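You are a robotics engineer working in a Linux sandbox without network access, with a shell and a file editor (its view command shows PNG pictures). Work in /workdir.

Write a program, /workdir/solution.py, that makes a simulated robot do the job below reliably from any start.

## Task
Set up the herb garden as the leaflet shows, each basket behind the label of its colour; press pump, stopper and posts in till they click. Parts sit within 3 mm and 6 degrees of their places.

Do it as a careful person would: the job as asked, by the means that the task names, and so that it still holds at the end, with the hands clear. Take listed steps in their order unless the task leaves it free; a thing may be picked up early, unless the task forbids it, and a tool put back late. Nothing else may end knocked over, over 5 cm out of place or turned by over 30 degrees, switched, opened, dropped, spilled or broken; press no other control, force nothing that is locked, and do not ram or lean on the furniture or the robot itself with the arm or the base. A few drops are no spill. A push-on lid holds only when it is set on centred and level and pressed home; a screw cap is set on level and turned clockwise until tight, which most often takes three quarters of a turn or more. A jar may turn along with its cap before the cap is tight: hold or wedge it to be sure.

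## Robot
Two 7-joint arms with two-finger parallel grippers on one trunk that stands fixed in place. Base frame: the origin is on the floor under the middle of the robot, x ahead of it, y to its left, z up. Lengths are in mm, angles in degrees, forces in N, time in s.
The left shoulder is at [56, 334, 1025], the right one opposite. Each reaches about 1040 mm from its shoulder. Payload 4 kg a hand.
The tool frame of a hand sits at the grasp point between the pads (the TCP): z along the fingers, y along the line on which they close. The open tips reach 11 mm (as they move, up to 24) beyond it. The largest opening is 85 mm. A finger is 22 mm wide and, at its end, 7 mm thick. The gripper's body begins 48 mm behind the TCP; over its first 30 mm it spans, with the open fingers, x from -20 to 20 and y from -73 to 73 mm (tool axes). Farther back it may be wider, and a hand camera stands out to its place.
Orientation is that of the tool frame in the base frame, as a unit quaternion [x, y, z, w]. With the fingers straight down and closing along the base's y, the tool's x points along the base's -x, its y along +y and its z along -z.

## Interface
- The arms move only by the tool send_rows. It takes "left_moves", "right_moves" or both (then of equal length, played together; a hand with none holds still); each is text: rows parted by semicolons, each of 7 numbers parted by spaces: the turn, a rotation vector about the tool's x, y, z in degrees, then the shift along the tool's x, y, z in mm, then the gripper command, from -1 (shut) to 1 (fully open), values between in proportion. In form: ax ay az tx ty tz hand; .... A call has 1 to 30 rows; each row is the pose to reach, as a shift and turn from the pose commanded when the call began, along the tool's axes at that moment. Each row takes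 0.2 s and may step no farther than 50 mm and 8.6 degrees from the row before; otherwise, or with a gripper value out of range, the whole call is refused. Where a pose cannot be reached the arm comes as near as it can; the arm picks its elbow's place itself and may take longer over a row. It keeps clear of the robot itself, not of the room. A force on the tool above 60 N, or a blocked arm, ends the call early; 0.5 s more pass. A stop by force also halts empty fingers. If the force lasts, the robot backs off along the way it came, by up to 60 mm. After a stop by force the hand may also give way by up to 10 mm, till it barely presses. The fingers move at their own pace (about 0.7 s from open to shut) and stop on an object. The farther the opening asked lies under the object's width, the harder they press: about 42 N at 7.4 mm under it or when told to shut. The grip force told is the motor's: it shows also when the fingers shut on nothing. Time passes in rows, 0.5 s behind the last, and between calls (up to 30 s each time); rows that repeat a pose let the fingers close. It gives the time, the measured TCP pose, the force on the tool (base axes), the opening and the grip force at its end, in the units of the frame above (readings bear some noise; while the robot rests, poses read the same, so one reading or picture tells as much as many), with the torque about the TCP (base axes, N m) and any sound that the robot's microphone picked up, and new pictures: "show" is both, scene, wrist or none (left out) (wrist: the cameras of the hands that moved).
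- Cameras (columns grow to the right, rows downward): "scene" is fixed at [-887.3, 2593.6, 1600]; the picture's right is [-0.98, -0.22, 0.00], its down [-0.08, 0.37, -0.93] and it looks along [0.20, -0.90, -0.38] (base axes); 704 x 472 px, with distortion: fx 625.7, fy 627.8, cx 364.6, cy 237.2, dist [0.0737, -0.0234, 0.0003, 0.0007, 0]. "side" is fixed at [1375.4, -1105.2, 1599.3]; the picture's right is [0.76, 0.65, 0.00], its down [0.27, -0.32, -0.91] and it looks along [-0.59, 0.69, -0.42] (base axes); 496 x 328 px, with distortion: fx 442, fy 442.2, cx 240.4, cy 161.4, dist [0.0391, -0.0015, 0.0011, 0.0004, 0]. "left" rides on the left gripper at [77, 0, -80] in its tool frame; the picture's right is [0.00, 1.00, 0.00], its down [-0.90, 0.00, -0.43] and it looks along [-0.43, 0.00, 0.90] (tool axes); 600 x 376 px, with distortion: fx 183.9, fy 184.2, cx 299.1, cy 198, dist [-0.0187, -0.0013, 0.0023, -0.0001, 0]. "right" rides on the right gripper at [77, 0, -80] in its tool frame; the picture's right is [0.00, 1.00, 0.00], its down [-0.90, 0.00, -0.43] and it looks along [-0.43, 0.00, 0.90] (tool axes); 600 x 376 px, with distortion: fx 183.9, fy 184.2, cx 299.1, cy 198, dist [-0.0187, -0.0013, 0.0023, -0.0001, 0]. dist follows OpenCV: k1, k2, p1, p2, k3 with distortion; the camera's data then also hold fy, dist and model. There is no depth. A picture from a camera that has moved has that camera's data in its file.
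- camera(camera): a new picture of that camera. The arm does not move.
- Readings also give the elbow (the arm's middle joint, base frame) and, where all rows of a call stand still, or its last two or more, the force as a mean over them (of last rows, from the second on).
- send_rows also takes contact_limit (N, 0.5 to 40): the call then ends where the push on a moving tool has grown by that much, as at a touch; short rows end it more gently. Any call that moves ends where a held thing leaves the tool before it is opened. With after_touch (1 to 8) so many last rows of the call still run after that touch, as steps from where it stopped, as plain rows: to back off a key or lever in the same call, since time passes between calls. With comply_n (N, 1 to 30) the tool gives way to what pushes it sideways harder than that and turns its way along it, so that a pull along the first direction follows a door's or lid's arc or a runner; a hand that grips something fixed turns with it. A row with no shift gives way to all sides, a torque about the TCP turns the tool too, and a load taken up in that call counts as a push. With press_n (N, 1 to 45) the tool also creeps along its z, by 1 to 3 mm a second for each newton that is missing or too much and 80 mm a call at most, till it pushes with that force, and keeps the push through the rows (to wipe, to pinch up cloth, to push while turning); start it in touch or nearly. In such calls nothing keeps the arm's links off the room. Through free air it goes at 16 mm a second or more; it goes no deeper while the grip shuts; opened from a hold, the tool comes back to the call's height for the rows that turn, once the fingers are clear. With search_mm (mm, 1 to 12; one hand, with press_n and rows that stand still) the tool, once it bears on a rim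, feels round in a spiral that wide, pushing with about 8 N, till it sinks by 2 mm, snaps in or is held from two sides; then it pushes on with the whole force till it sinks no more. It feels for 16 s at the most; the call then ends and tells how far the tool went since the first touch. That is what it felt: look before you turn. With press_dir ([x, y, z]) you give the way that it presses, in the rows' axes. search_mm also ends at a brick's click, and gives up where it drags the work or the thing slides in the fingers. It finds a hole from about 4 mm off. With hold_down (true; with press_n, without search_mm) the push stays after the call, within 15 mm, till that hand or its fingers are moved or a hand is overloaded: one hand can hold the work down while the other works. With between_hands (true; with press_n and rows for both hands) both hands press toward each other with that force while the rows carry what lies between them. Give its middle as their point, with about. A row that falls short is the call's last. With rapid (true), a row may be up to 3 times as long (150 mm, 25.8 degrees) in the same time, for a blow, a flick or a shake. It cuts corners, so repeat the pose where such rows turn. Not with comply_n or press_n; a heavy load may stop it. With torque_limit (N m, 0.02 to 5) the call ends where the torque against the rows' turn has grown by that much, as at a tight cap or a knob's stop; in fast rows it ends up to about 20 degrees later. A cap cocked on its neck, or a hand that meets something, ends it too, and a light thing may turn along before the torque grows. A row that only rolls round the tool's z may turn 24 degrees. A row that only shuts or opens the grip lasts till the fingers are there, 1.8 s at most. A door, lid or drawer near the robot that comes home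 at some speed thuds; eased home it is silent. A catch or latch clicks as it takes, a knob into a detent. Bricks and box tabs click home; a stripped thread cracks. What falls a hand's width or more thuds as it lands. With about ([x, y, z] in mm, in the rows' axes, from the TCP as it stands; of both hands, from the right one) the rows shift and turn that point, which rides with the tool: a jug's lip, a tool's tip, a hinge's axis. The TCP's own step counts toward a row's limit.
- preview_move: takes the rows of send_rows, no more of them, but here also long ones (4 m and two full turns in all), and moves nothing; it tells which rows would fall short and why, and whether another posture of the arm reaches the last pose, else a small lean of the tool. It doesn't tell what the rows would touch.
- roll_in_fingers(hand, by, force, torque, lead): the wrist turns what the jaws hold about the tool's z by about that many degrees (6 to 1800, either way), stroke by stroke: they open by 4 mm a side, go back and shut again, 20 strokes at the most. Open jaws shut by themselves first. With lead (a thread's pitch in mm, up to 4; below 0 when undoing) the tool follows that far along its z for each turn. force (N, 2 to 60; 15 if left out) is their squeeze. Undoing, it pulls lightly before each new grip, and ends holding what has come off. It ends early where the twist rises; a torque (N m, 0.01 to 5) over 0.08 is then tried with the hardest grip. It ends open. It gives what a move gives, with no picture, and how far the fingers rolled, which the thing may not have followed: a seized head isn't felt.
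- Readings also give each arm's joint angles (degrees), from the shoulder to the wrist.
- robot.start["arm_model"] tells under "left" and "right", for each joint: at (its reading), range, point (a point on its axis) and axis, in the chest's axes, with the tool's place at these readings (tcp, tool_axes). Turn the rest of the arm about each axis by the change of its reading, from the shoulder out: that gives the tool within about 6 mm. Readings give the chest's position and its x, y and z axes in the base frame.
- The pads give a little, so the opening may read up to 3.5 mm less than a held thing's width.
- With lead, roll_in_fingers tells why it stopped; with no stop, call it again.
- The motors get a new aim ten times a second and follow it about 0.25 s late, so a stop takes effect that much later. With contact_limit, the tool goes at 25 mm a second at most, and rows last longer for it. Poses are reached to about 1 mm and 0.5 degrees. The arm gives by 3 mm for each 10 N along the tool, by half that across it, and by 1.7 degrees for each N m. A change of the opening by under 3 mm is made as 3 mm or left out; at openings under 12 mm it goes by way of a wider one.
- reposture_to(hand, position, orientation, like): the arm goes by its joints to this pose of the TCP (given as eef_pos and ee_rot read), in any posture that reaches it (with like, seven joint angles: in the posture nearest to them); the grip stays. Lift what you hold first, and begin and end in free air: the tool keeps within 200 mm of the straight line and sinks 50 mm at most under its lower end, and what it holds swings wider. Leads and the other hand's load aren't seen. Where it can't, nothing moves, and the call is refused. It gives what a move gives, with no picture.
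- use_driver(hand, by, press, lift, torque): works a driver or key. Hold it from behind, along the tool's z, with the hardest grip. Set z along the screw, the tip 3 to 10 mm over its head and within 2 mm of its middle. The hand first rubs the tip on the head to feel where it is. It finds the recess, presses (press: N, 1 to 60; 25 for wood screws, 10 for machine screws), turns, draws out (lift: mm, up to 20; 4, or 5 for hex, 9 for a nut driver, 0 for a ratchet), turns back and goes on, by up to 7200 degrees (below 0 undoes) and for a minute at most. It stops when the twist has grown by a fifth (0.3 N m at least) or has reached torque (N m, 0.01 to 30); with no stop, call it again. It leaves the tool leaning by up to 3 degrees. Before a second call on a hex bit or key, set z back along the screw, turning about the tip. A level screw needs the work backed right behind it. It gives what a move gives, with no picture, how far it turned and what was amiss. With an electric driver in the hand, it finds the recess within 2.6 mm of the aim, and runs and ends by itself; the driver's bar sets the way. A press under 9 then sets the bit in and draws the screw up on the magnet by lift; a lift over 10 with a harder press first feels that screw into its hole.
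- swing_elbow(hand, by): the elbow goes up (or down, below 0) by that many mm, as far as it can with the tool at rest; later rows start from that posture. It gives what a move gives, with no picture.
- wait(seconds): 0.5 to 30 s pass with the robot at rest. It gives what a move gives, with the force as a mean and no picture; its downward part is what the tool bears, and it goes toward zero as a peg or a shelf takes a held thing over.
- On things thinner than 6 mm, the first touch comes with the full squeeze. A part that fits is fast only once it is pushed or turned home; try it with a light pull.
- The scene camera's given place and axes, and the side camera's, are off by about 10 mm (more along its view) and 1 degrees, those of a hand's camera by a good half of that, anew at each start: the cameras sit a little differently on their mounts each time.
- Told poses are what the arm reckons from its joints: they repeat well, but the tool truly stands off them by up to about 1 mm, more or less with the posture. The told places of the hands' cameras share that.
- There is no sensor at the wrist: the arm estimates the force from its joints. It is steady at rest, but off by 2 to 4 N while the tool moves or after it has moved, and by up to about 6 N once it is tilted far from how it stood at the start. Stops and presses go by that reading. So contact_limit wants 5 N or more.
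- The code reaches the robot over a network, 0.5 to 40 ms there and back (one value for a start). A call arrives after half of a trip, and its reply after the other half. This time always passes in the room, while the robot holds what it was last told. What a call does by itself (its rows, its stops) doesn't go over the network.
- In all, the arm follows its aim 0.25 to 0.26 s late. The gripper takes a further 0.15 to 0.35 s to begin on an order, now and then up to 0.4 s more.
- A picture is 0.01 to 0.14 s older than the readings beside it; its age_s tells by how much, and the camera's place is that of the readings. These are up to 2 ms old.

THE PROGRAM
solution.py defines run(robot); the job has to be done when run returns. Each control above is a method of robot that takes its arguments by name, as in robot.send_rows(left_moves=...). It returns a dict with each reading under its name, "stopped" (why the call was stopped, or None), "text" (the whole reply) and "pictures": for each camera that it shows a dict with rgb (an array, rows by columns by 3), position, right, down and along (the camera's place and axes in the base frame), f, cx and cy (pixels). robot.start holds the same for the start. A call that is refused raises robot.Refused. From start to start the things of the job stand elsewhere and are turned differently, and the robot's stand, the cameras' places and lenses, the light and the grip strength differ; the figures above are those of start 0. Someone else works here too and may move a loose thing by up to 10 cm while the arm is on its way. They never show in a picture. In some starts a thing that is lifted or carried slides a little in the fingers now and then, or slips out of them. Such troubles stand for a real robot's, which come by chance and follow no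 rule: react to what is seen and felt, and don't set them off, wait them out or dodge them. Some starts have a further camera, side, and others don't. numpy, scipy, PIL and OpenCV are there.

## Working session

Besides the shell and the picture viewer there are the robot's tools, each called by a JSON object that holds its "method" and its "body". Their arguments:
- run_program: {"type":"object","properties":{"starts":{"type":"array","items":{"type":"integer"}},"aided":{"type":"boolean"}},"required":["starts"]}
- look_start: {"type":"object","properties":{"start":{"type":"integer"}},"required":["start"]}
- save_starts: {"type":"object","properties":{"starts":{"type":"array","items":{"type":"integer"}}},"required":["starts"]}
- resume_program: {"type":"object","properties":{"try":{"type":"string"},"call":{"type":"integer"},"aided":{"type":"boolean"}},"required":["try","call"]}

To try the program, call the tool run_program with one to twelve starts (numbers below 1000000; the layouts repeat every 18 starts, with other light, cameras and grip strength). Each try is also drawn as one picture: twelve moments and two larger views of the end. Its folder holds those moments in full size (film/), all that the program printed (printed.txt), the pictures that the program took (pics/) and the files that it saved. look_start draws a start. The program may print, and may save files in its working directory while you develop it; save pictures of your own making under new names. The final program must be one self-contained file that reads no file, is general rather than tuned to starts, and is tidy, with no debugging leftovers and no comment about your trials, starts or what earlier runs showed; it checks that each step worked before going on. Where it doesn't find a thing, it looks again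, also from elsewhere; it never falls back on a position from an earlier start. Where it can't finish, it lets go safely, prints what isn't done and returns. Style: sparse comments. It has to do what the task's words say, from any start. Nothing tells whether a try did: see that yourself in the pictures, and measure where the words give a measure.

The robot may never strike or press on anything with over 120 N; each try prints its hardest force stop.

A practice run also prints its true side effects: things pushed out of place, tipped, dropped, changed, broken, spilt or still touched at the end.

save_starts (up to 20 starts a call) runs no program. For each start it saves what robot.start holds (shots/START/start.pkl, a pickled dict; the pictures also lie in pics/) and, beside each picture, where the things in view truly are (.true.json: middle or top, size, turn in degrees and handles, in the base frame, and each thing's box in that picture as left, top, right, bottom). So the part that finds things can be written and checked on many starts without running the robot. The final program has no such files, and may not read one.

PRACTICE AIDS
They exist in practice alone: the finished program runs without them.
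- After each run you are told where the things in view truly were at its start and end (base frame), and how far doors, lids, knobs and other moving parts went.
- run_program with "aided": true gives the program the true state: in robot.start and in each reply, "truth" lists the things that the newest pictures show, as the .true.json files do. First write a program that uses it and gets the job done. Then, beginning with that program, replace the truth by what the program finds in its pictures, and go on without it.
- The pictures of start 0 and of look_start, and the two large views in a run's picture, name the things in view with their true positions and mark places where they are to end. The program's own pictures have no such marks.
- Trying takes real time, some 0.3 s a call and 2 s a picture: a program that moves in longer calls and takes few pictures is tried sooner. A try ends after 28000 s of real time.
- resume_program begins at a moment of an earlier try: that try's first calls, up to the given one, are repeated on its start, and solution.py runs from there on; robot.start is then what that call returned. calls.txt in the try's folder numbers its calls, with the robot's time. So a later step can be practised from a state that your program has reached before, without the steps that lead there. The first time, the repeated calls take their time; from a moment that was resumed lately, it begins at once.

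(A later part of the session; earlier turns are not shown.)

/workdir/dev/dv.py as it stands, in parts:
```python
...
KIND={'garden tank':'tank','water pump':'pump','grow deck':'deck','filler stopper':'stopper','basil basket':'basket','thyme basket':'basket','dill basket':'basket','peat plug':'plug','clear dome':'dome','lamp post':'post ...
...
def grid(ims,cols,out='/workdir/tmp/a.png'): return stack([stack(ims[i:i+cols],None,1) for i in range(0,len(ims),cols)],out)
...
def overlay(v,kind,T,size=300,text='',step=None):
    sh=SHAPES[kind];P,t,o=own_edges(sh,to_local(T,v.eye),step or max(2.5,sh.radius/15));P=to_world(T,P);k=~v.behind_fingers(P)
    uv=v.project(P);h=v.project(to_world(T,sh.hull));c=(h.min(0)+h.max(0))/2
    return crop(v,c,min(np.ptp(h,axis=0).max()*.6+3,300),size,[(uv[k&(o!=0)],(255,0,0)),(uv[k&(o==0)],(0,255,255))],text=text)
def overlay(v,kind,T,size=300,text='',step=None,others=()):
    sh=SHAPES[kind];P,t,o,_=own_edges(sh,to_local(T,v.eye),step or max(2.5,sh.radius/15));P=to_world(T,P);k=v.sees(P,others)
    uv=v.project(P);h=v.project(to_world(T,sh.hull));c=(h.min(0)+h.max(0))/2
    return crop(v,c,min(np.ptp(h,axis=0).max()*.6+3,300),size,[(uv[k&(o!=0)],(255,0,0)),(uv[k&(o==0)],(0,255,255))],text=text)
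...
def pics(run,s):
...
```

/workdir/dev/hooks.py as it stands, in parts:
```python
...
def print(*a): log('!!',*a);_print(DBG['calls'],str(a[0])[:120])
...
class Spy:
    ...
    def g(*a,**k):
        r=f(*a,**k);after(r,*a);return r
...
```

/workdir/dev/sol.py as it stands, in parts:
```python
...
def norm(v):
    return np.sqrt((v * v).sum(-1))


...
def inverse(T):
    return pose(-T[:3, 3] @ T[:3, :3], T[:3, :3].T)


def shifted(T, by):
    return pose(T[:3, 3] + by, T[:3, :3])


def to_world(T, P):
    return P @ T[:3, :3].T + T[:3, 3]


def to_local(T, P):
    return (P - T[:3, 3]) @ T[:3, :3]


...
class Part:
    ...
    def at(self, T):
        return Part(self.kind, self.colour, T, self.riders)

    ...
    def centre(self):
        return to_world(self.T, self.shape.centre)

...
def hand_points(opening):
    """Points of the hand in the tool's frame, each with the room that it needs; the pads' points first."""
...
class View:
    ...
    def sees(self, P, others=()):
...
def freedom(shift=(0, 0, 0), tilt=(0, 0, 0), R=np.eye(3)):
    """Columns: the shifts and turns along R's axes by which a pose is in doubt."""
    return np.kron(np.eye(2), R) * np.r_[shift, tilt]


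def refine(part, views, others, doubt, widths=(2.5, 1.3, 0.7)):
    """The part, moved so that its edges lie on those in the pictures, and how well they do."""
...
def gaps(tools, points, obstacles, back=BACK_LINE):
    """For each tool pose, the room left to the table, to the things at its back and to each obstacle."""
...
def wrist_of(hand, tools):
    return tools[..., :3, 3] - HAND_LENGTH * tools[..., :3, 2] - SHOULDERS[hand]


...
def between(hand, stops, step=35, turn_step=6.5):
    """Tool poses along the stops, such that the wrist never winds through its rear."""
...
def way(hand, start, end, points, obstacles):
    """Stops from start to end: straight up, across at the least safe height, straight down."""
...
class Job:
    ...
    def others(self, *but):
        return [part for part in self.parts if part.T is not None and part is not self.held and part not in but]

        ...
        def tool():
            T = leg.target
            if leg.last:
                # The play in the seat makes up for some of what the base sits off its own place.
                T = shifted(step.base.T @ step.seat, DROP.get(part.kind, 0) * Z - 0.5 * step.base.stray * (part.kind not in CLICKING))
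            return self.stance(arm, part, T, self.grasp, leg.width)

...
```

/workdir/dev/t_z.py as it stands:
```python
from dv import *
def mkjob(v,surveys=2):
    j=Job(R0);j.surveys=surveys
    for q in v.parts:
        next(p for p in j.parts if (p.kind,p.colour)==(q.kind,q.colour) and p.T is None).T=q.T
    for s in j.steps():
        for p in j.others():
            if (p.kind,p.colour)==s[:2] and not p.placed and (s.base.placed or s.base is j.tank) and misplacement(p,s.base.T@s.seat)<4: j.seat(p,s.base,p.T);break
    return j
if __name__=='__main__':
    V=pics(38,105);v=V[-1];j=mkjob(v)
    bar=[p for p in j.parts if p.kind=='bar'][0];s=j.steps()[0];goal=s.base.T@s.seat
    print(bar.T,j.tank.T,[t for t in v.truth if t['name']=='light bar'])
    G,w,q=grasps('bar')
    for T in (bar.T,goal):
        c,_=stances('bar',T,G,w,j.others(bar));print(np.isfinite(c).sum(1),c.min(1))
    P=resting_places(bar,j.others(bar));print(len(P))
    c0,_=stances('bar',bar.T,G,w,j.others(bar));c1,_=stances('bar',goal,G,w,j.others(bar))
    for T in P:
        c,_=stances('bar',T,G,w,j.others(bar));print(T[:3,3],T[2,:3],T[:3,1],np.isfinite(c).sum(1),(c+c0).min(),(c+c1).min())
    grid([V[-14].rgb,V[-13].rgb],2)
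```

View /workdir/tmp/a.png

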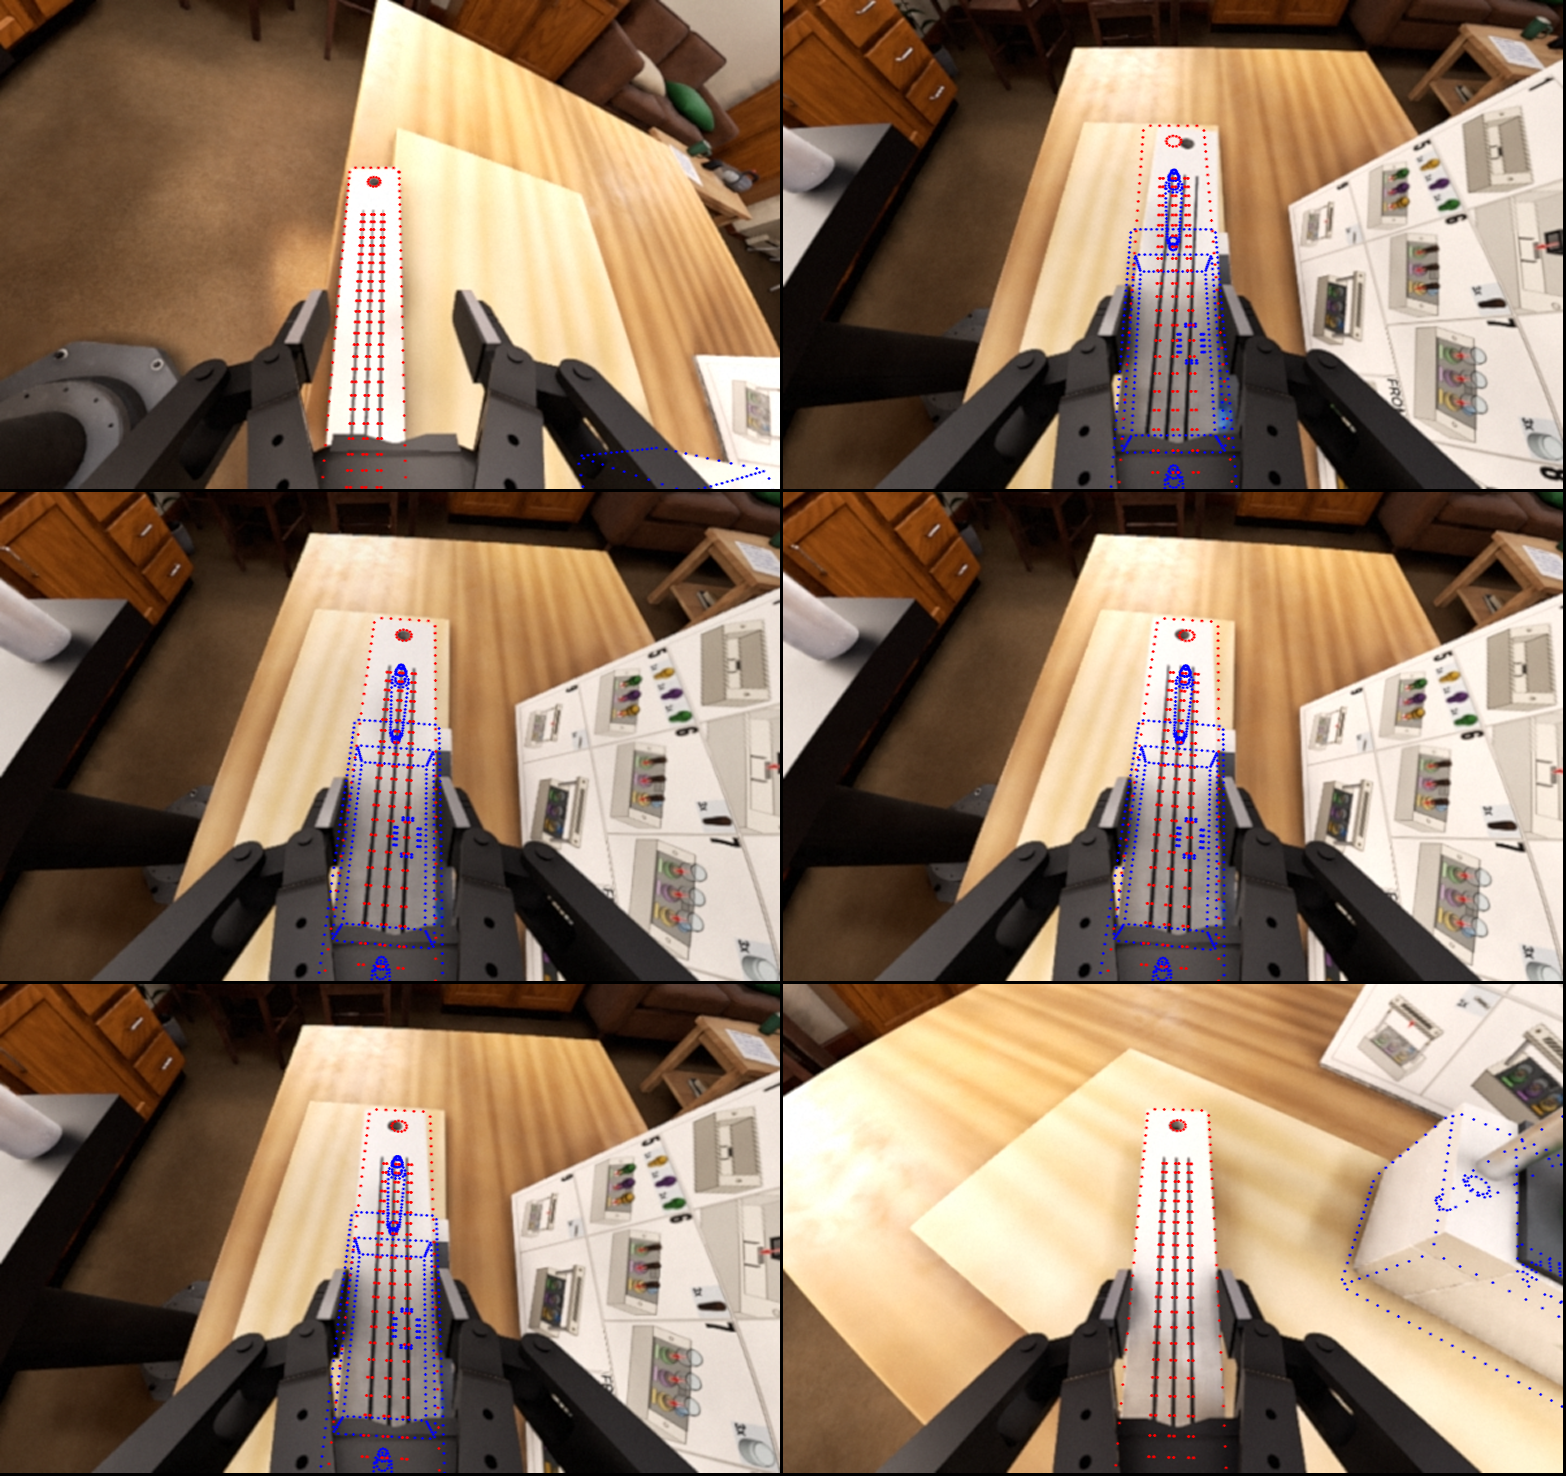

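```bash
cd /workdir/dev && cat > t_w.py <<'E'
from t_z import *
V=pics(40,219);ims=[]
for i in range(91,103):
    v=V[i];j=mkjob(V[96]);o=j.others(j.tank)+[v.held]*bool(v.held);o=[p for p in o if p.kind!='bar' or p is v.held or not v.held]
    out=[]
    for d in ((0,0,0),(13,-4,0)):
        f=refine(j.tank.at(shifted(j.tank.T,d)),[v],o,freedom((1,1,.3),.5*Z),(1.3,.7));out.append('%s %.2f/%d'%(f.centre,f.score,f.count))
    print(i,v.call,v.tag,v.hand,v.tool[:3,3],*out)
grid([V[i].rgb for i in (94,95,96,97)],2)
E
python t_w.py; sed -n '505,526p' ../runs/040_start219/calls.txt | cut -c1-260
```

```text
91 481 pick right [ 681.72 -363.48  894.29] [755.43  34.03 764.4 ] 0.39/120 [767.74  33.1  764.84] 0.17/113
92 488 aim_over right [749.99 -85.61 925.58] [755.21  34.3  764.22] 0.58/414 [766.42  33.84 764.44] 0.20/441
93 504 look right [ 715.21 -136.76  842.14] [755.14  33.88 764.52] 0.46/439 [767.6   29.69 764.57] 0.07/356
94 507 look right [628.2   63.82 842.27] [754.42  33.88 764.66] 0.57/445 [767.03  30.59 764.6 ] 0.10/332
95 510 look right [468.68 176.57 815.58] [755.19  33.6  764.53] 0.43/25 [767.93  31.25 764.45] 0.25/18
96 513 look right [418.12 349.37 815.36] [754.79  33.89 764.46] 0.00/0 [767.79  29.89 764.46] 0.00/0
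97 516 pick right [515.61 243.3  798.07] [754.78  33.53 764.47] 0.22/17 [767.95  30.73 764.46] 0.20/9
98 523 aim_over right [754.43  23.53 956.29] [755.84  33.89 764.45] 0.18/23 [768.61  29.28 764.45] 0.70/19
99 525 aim_over right [754.48  26.2  958.27] [755.39  33.88 764.47] 0.02/41 [768.61  29.39 764.46] 0.76/17
100 544 aim_over right [754.69  26.18 958.32] [755.32  33.89 764.45] 0.13/22 [768.8   29.42 764.46] 0.67/17
101 563 aim_over right [754.67  26.26 958.05] [756.46  33.88 764.43] 0.14/28 [768.54  29.31 764.45] 0.74/17
102 583 aim_over right [618.84 256.41 783.6 ] [755.15  33.8  764.49] 0.26/109 [767.6   29.12 764.54] 0.59/104
505 649.1 s preview_move
506 651.5 s send_rows
507 651.5 s camera
508 653.1 s preview_move
509 655.2 s send_rows
510 655.2 s camera
511 655.3 s preview_move
512 657.4 s send_rows
513 657.4 s camera
514 657.8 s preview_move
515 661.7 s send_rows
516 661.7 s camera
517 663.0 s send_rows
518 665.1 s send_rows
519 666.5 s send_rows
520 667.5 s wait
521 667.6 s preview_move
522 672.9 s send_rows
523 672.9 s camera
524 674.5 s send_rows
525 674.5 s camera
526 675.9 s send_rows
```

View /workdir/tmp/a.png

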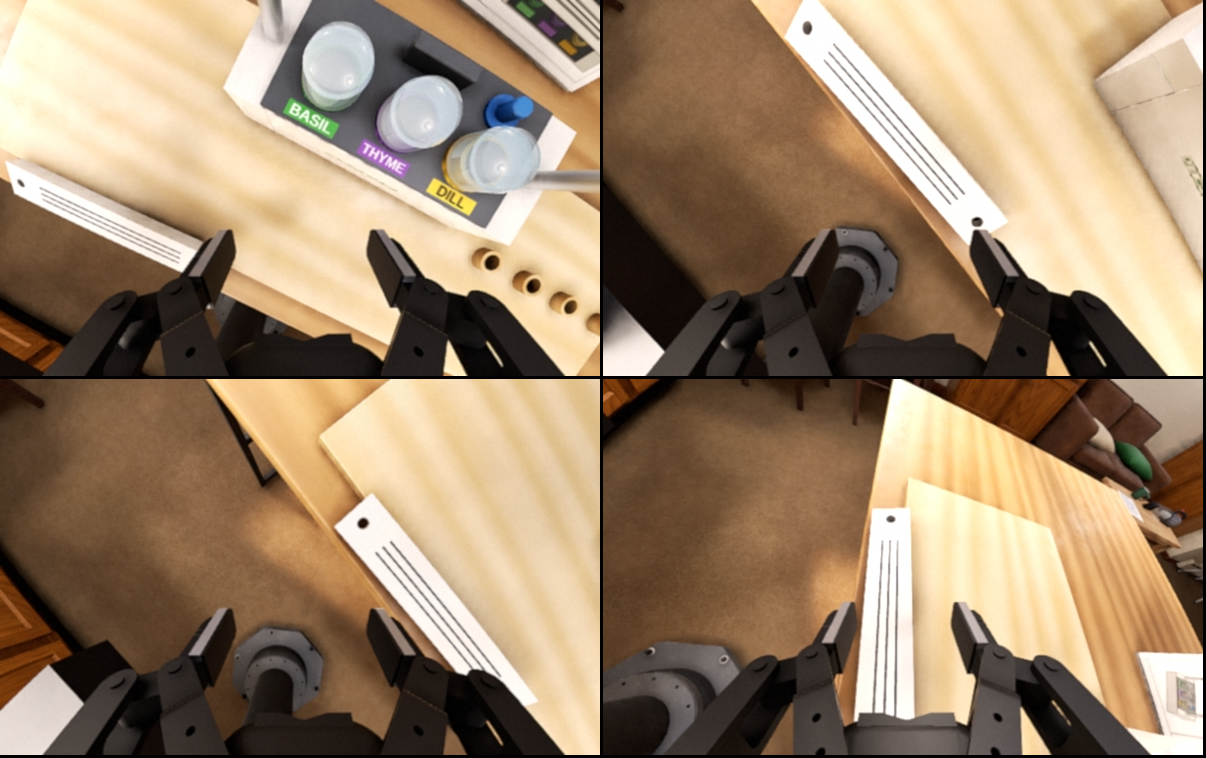

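```bash
cd /workdir/dev && cat > t_w.py <<'E'
from t_z import *
V=pics(40,219);j=mkjob(V[97]);bar=[p for p in j.parts if p.kind=='bar'][0]
G=inverse(V[98].held.T)@V[98].tool;start=bar.T@G;end=V[98].tool
pts=np.vstack([hand_points(46),np.pad(to_local(G,bar.shape.skin),((0,0),(0,1)))])
o=j.others(bar);st=way('right',start,end,pts,o)
for T in st: print('stop',T[:3,3],norm(wrist_of('right',T)))
P=[]
for a,b in zip(st,st[1:]):
    if np.abs(a-b).max()>.002: P+=between('right',[a,b],30)
for T in P:
    B=bar.at(T@inverse(G));g=gaps(T[None],pts,o)[2:,0]
    print(T[:3,3],'bar',B.centre,'low %.0f'%to_world(B.T,B.shape.hull)[:,2].min(),'room %.1f'%g.min(),o[g.argmin()].kind,'d %.0f'%norm(wrist_of('right',T)))
E
python t_w.py; sed -n '521,523p' ../runs/040_start219/calls.txt | wc -c; ls ../runs/040_start219/film
```

```text
stop [515.51 243.56 753.21] 538.6797358124875
stop [515.51 243.56 973.21] 551.7460350777035
stop [580.67 183.55 973.21] 581.5516162388135
stop [696.51  76.87 973.21] 668.5766175023331
stop [754.43  23.53 973.21] 724.3296651779583
stop [754.43  23.53 956.29] 721.0702900785693
[515.51 243.56 780.71] bar [520.33 252.96 764.53] low 747 room 25.0 tank d 535
[515.51 243.56 808.21] bar [520.33 252.96 792.03] low 774 room 25.0 tank d 534
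[515.51 243.56 835.71] bar [520.33 252.96 819.53] low 802 room 25.0 tank d 533
[515.51 243.56 863.21] bar [520.33 252.96 847.03] low 829 room 25.0 tank d 534
[515.51 243.56 890.71] bar [520.33 252.96 874.53] low 857 room 25.0 tank d 536
[515.51 243.56 918.21] bar [520.33 252.96 902.03] low 884 room 25.0 tank d 540
[515.51 243.56 945.71] bar [520.33 252.96 929.53] low 912 room 25.0 tank d 545
[515.51 243.56 973.21] bar [520.33 252.96 957.03] low 939 room 25.0 tank d 552
[537.23 223.56 973.21] bar [541.62 232.97 956.91] low 940 room 25.0 tank d 560
[558.95 203.55 973.21] bar [562.91 212.98 956.81] low 941 room 25.0 tank d 570
[580.67 183.55 973.21] bar [584.2  192.99 956.72] low 942 room 25.0 tank d 582
[599.98 165.77 973.21] bar [603.11 175.21 956.64] low 943 room 25.0 tank d 593
[619.28 147.99 973.21] bar [622.03 157.44 956.58] low 944 room 25.0 tank d 606
[638.59 130.21 973.21] bar [640.94 139.66 956.52] low 944 room 25.0 tank d 620
[657.9  112.43 973.21] bar [659.86 121.89 956.47] low 945 room 25.0 tank d 635
[677.2   94.65 973.21] bar [678.77 104.11 956.43] low 946 room 25.0 tank d 652
[696.51  76.87 973.21] bar [697.68  86.33 956.4 ] low 946 room 25.0 tank d 669
[715.82  59.09 973.21] bar [716.59  68.55 956.38] low 947 room 25.0 tank d 686
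[735.12  41.31 973.21] bar [735.5   50.77 956.36] low 948 room 25.0 tank d 705
[754.43  23.53 973.21] bar [754.41  32.98 956.36] low 948 room 25.0 tank d 724
[754.43  23.53 956.29] bar [754.41  32.98 939.43] low 931 room 19.7 post d 721
66
00_0s.png
01_38s.png
02_66s.png
03_134s.png
04_169s.png
05_239s.png
06_297s.png
07_411s.png
08_507s.png
09_701s.png
10_840s.png
11_951s.png
```

```bash
cd /workdir/dev; for s in 100 101 104; do grep -E "DROP|!!|INSPECT|CONFIRM|stock" ../runs/038_start$s/log.txt | tail -14 | cut -c1-150; done; cat > t_w.py <<'E'
from t_z import *
ims=[]
for s,kind in ((100,'stopper'),(101,'pump'),(104,'pump')):
    V=pics(38,s);v=V[-1];j=mkjob(v);p=[q for q in j.parts if q.kind==kind][0]
    tr=[t for w in V[-16:] for t in w.truth if KIND.get(t['name'])==kind][-1]
    print(s,p.placed,p.centre,p.T[:3,:3],tr)
    W=sorted([w for w in V[-16:] if w.sees(p.centre[None]+8*Z,j.others(p))[0]],key=lambda w:norm(w.eye-p.centre))[:4]
    ims+=[overlay(w,kind,p.T,300,others=j.others(p)) for w in W]
grid(ims,4)
E
python t_w.py
```

```text
[230 p58 572s] stock [] [] steps left 14 
[238 p60 598s] INSPECT deck left [753.3 157.4 811. ] err[ 0.3  0.4 -0. ] tilt 0/0 yaw -90.1/-90 deck 0.64/1067
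[260 p64 637s]   CONFIRM deck True [ 0.6 -0.8 -0.4] mis 1.4 deck 0.65/976 err[ 0.5  0.7 -0.2] tilt 0/0 yaw -89.8/-90
[266 p66 646s] INSPECT stopper left [654.7 371.7 742. ] err[ 0.7  0.7 -1. ] tilt 0/0 stopper 0.75/180
[275 p67 668s] DROP stopper [ 31.7 -64.9  87.3]
[277 p67 675s] !! stopper: dropped on purpose
[330 p83 756s] stock [] [] steps left 13 
[330 p83 756s] !! stopper: no stopper can be reached
[382 p99 840s] stock [] [] steps left 13 
[382 p99 840s] !! stopper: no stopper can be reached
[434 p115 926s] stock [] [] steps left 13 
[434 p115 926s] !! stopper: no stopper can be reached
[486 p131 1007s] stock [] [] steps left 13 
[488 p131 1021s] !! Not done: stopper, green basket, purple basket, yellow basket, plug, plug, plug, dome, dome, dome, post, post, bar
[56 p16 203s] stock [] [] steps left 15 {'left': (array([-4.8,  3.3,  6.4, -0.6,  0.1,  0. ]), array([0.9, 0.9, 0.9]), np.False_), 'right': (array([-3
[64 p18 241s] INSPECT pump left [631.  303.8 744.2] err[-1.  -0.2 -0.8] tilt 90/90 yaw 41.4/-139 pump 0.65/187
[73 p19 273s] !! pump: it has left the fingers
[126 p35 356s] stock [] [] steps left 15 
[134 p37 393s] INSPECT pump left [626.9 275.8 743.9] err[-1.1 -0.2 -1.1] tilt 90/90 yaw 28.2/-152 pump 0.68/187
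[160 p41 469s] INSPECT pump right [ 580.7 -364.   749.2] err[-0.3  1.  -0.8] tilt 0/0 yaw 61.7/60 pump 0.72/183
[169 p42 491s] DROP pump [23.8 -0.5 78.2]
[171 p42 494s] !! pump: dropped on purpose
[228 p58 587s] stock [] ['OFF pump [737.3   5.2 763.9] 11'] steps left 15 
[236 p60 613s] INSPECT deck left [736.4 197.4 745.9] err[-0.6  0.4 -0.1] tilt 0/0 yaw -92.0/-92 deck 0.55/1072
[245 p61 627s] !! pump: it has left the fingers
[298 p77 706s] stock [] ['OFF pump [737.6   5.2 763.6] 11'] steps left 15 
[300 p77 721s] !! Not done: pump, deck, stopper, green basket, purple basket, yellow basket, plug, plug, plug, dome, dome, dome, post, post, bar
[56 p16 203s] stock [] [] steps left 15 {'left': (array([-1. , -3.3, -6.5,  0.4, -0.1,  0.2]), array([0.9, 0.9, 1. ]), np.False_), 'right': (array([-2
[62 p18 238s] INSPECT pump right [565.  171.1 744.4] err[-1.   0.1 -0.6] tilt 90/90 yaw -269.2/-90 pump 0.69/182
[73 p19 272s] DROP pump [-29.   14.2 114.3]
[75 p19 275s] !! pump: dropped on purpose
[130 p35 366s] stock [] [] steps left 15 
[130 p35 366s] !! pump: no pump can be reached
[182 p51 450s] stock [] [] steps left 15 
[182 p51 450s] !! pump: no pump can be reached
[234 p67 528s] stock [] [] steps left 15 
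[234 p67 528s] !! pump: no pump can be reached
[236 p67 538s] !! Not done: pump, deck, stopper, green basket, purple basket, yellow basket, plug, plug, plug, dome, dome, dome, post, post, bar
100 False [782.84 -27.12 805.72] [[-0.13 -0.71 -0.69]
 [ 0.07 -0.7   0.71]
 [-0.99  0.05  0.14]] {'name': 'filler stopper', 'centre': [781.0, -27.0, 806.0], 'size': [28.0, 28.0, 23.0], 'yaw': 134.0, 'tilt': 80, 'foot_top_z': [790.0, 822.0]}
101 False [737.35   5.21 763.95] [[ 0.78 -0.53 -0.33]
 [ 0.62  0.7   0.36]
 [ 0.04 -0.49  0.87]] {'name': 'water pump', 'centre': [741.0, 0.0, 755.0], 'size': [40.0, 26.0, 36.0], 'yaw': -53.0, 'tilt': 149, 'foot_top_z': [729.0, 781.0]}
104 False [729.56  63.57 751.51] [[-0.   -0.81 -0.58]
 [-0.   -0.58  0.81]
 [-1.    0.   -0.  ]] {'name': 'water pump', 'centre': [731.0, 64.0, 751.0], 'size': [40.0, 26.0, 36.0], 'yaw': 35.0, 'tilt': 90, 'foot_top_z': [738.0, 764.0]}
```

View /workdir/tmp/a.png

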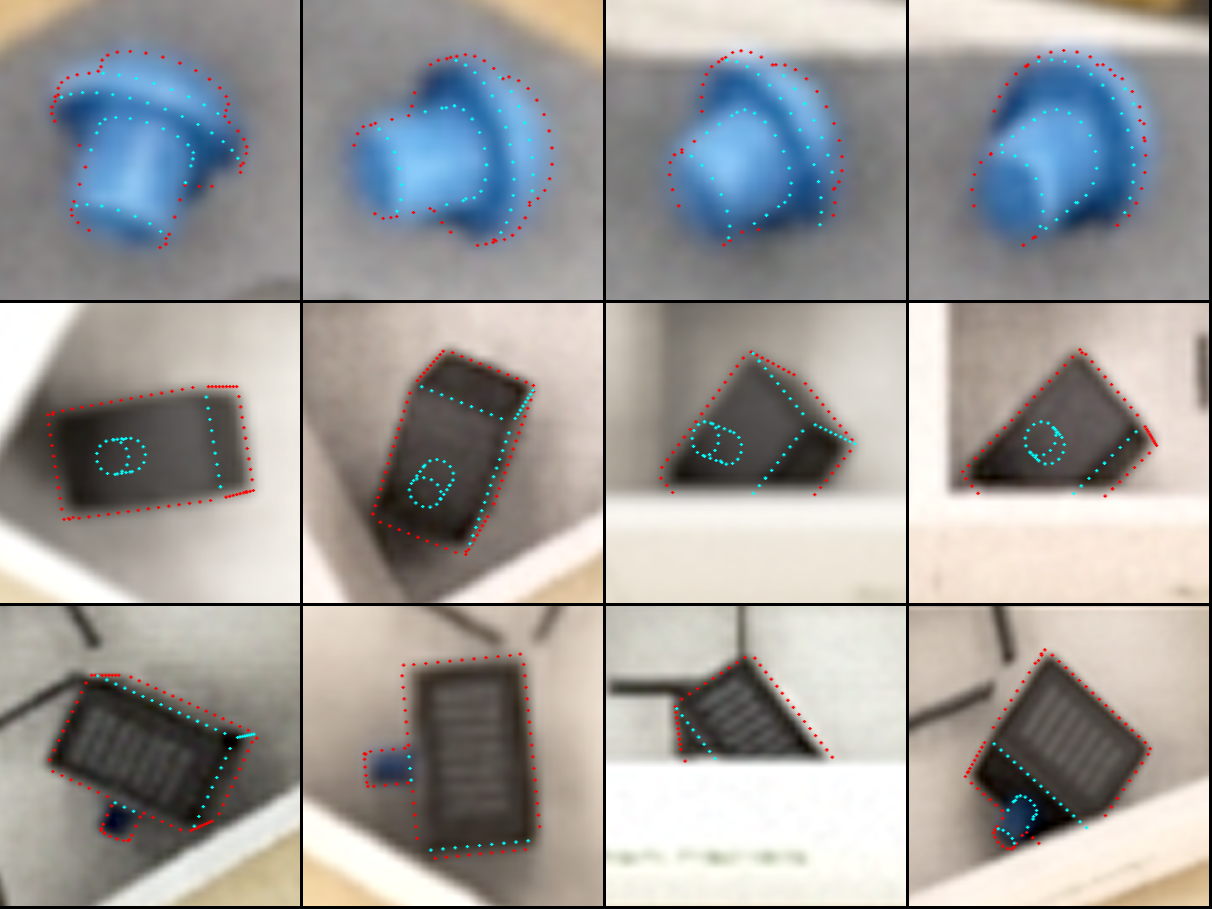

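```bash
cd /workdir && wc -l dev/src/* && ls runs | tail -30
```

```text
  202 dev/src/10_geometry.py
   89 dev/src/20_parts.py
   56 dev/src/30_hand.py
  168 dev/src/40_view.py
   71 dev/src/45_calibrate.py
   98 dev/src/50_fit.py
  179 dev/src/55_find.py
  227 dev/src/60_plan.py
  179 dev/src/70_arm.py
  505 dev/src/80_job.py
 1774 total
035_start38
035_start53
035_start74
036_start42
036_start46
036_start53
036_start55
036_start68
036_start72
037_start22
037_start23
037_start68
038_start100
038_start101
038_start102
038_start103
038_start104
038_start105
039_start200
039_start207
039_start212
039_start213
039_start214
039_start215
040_start216
040_start217
040_start219
040_start220
040_start221
040_start222
```

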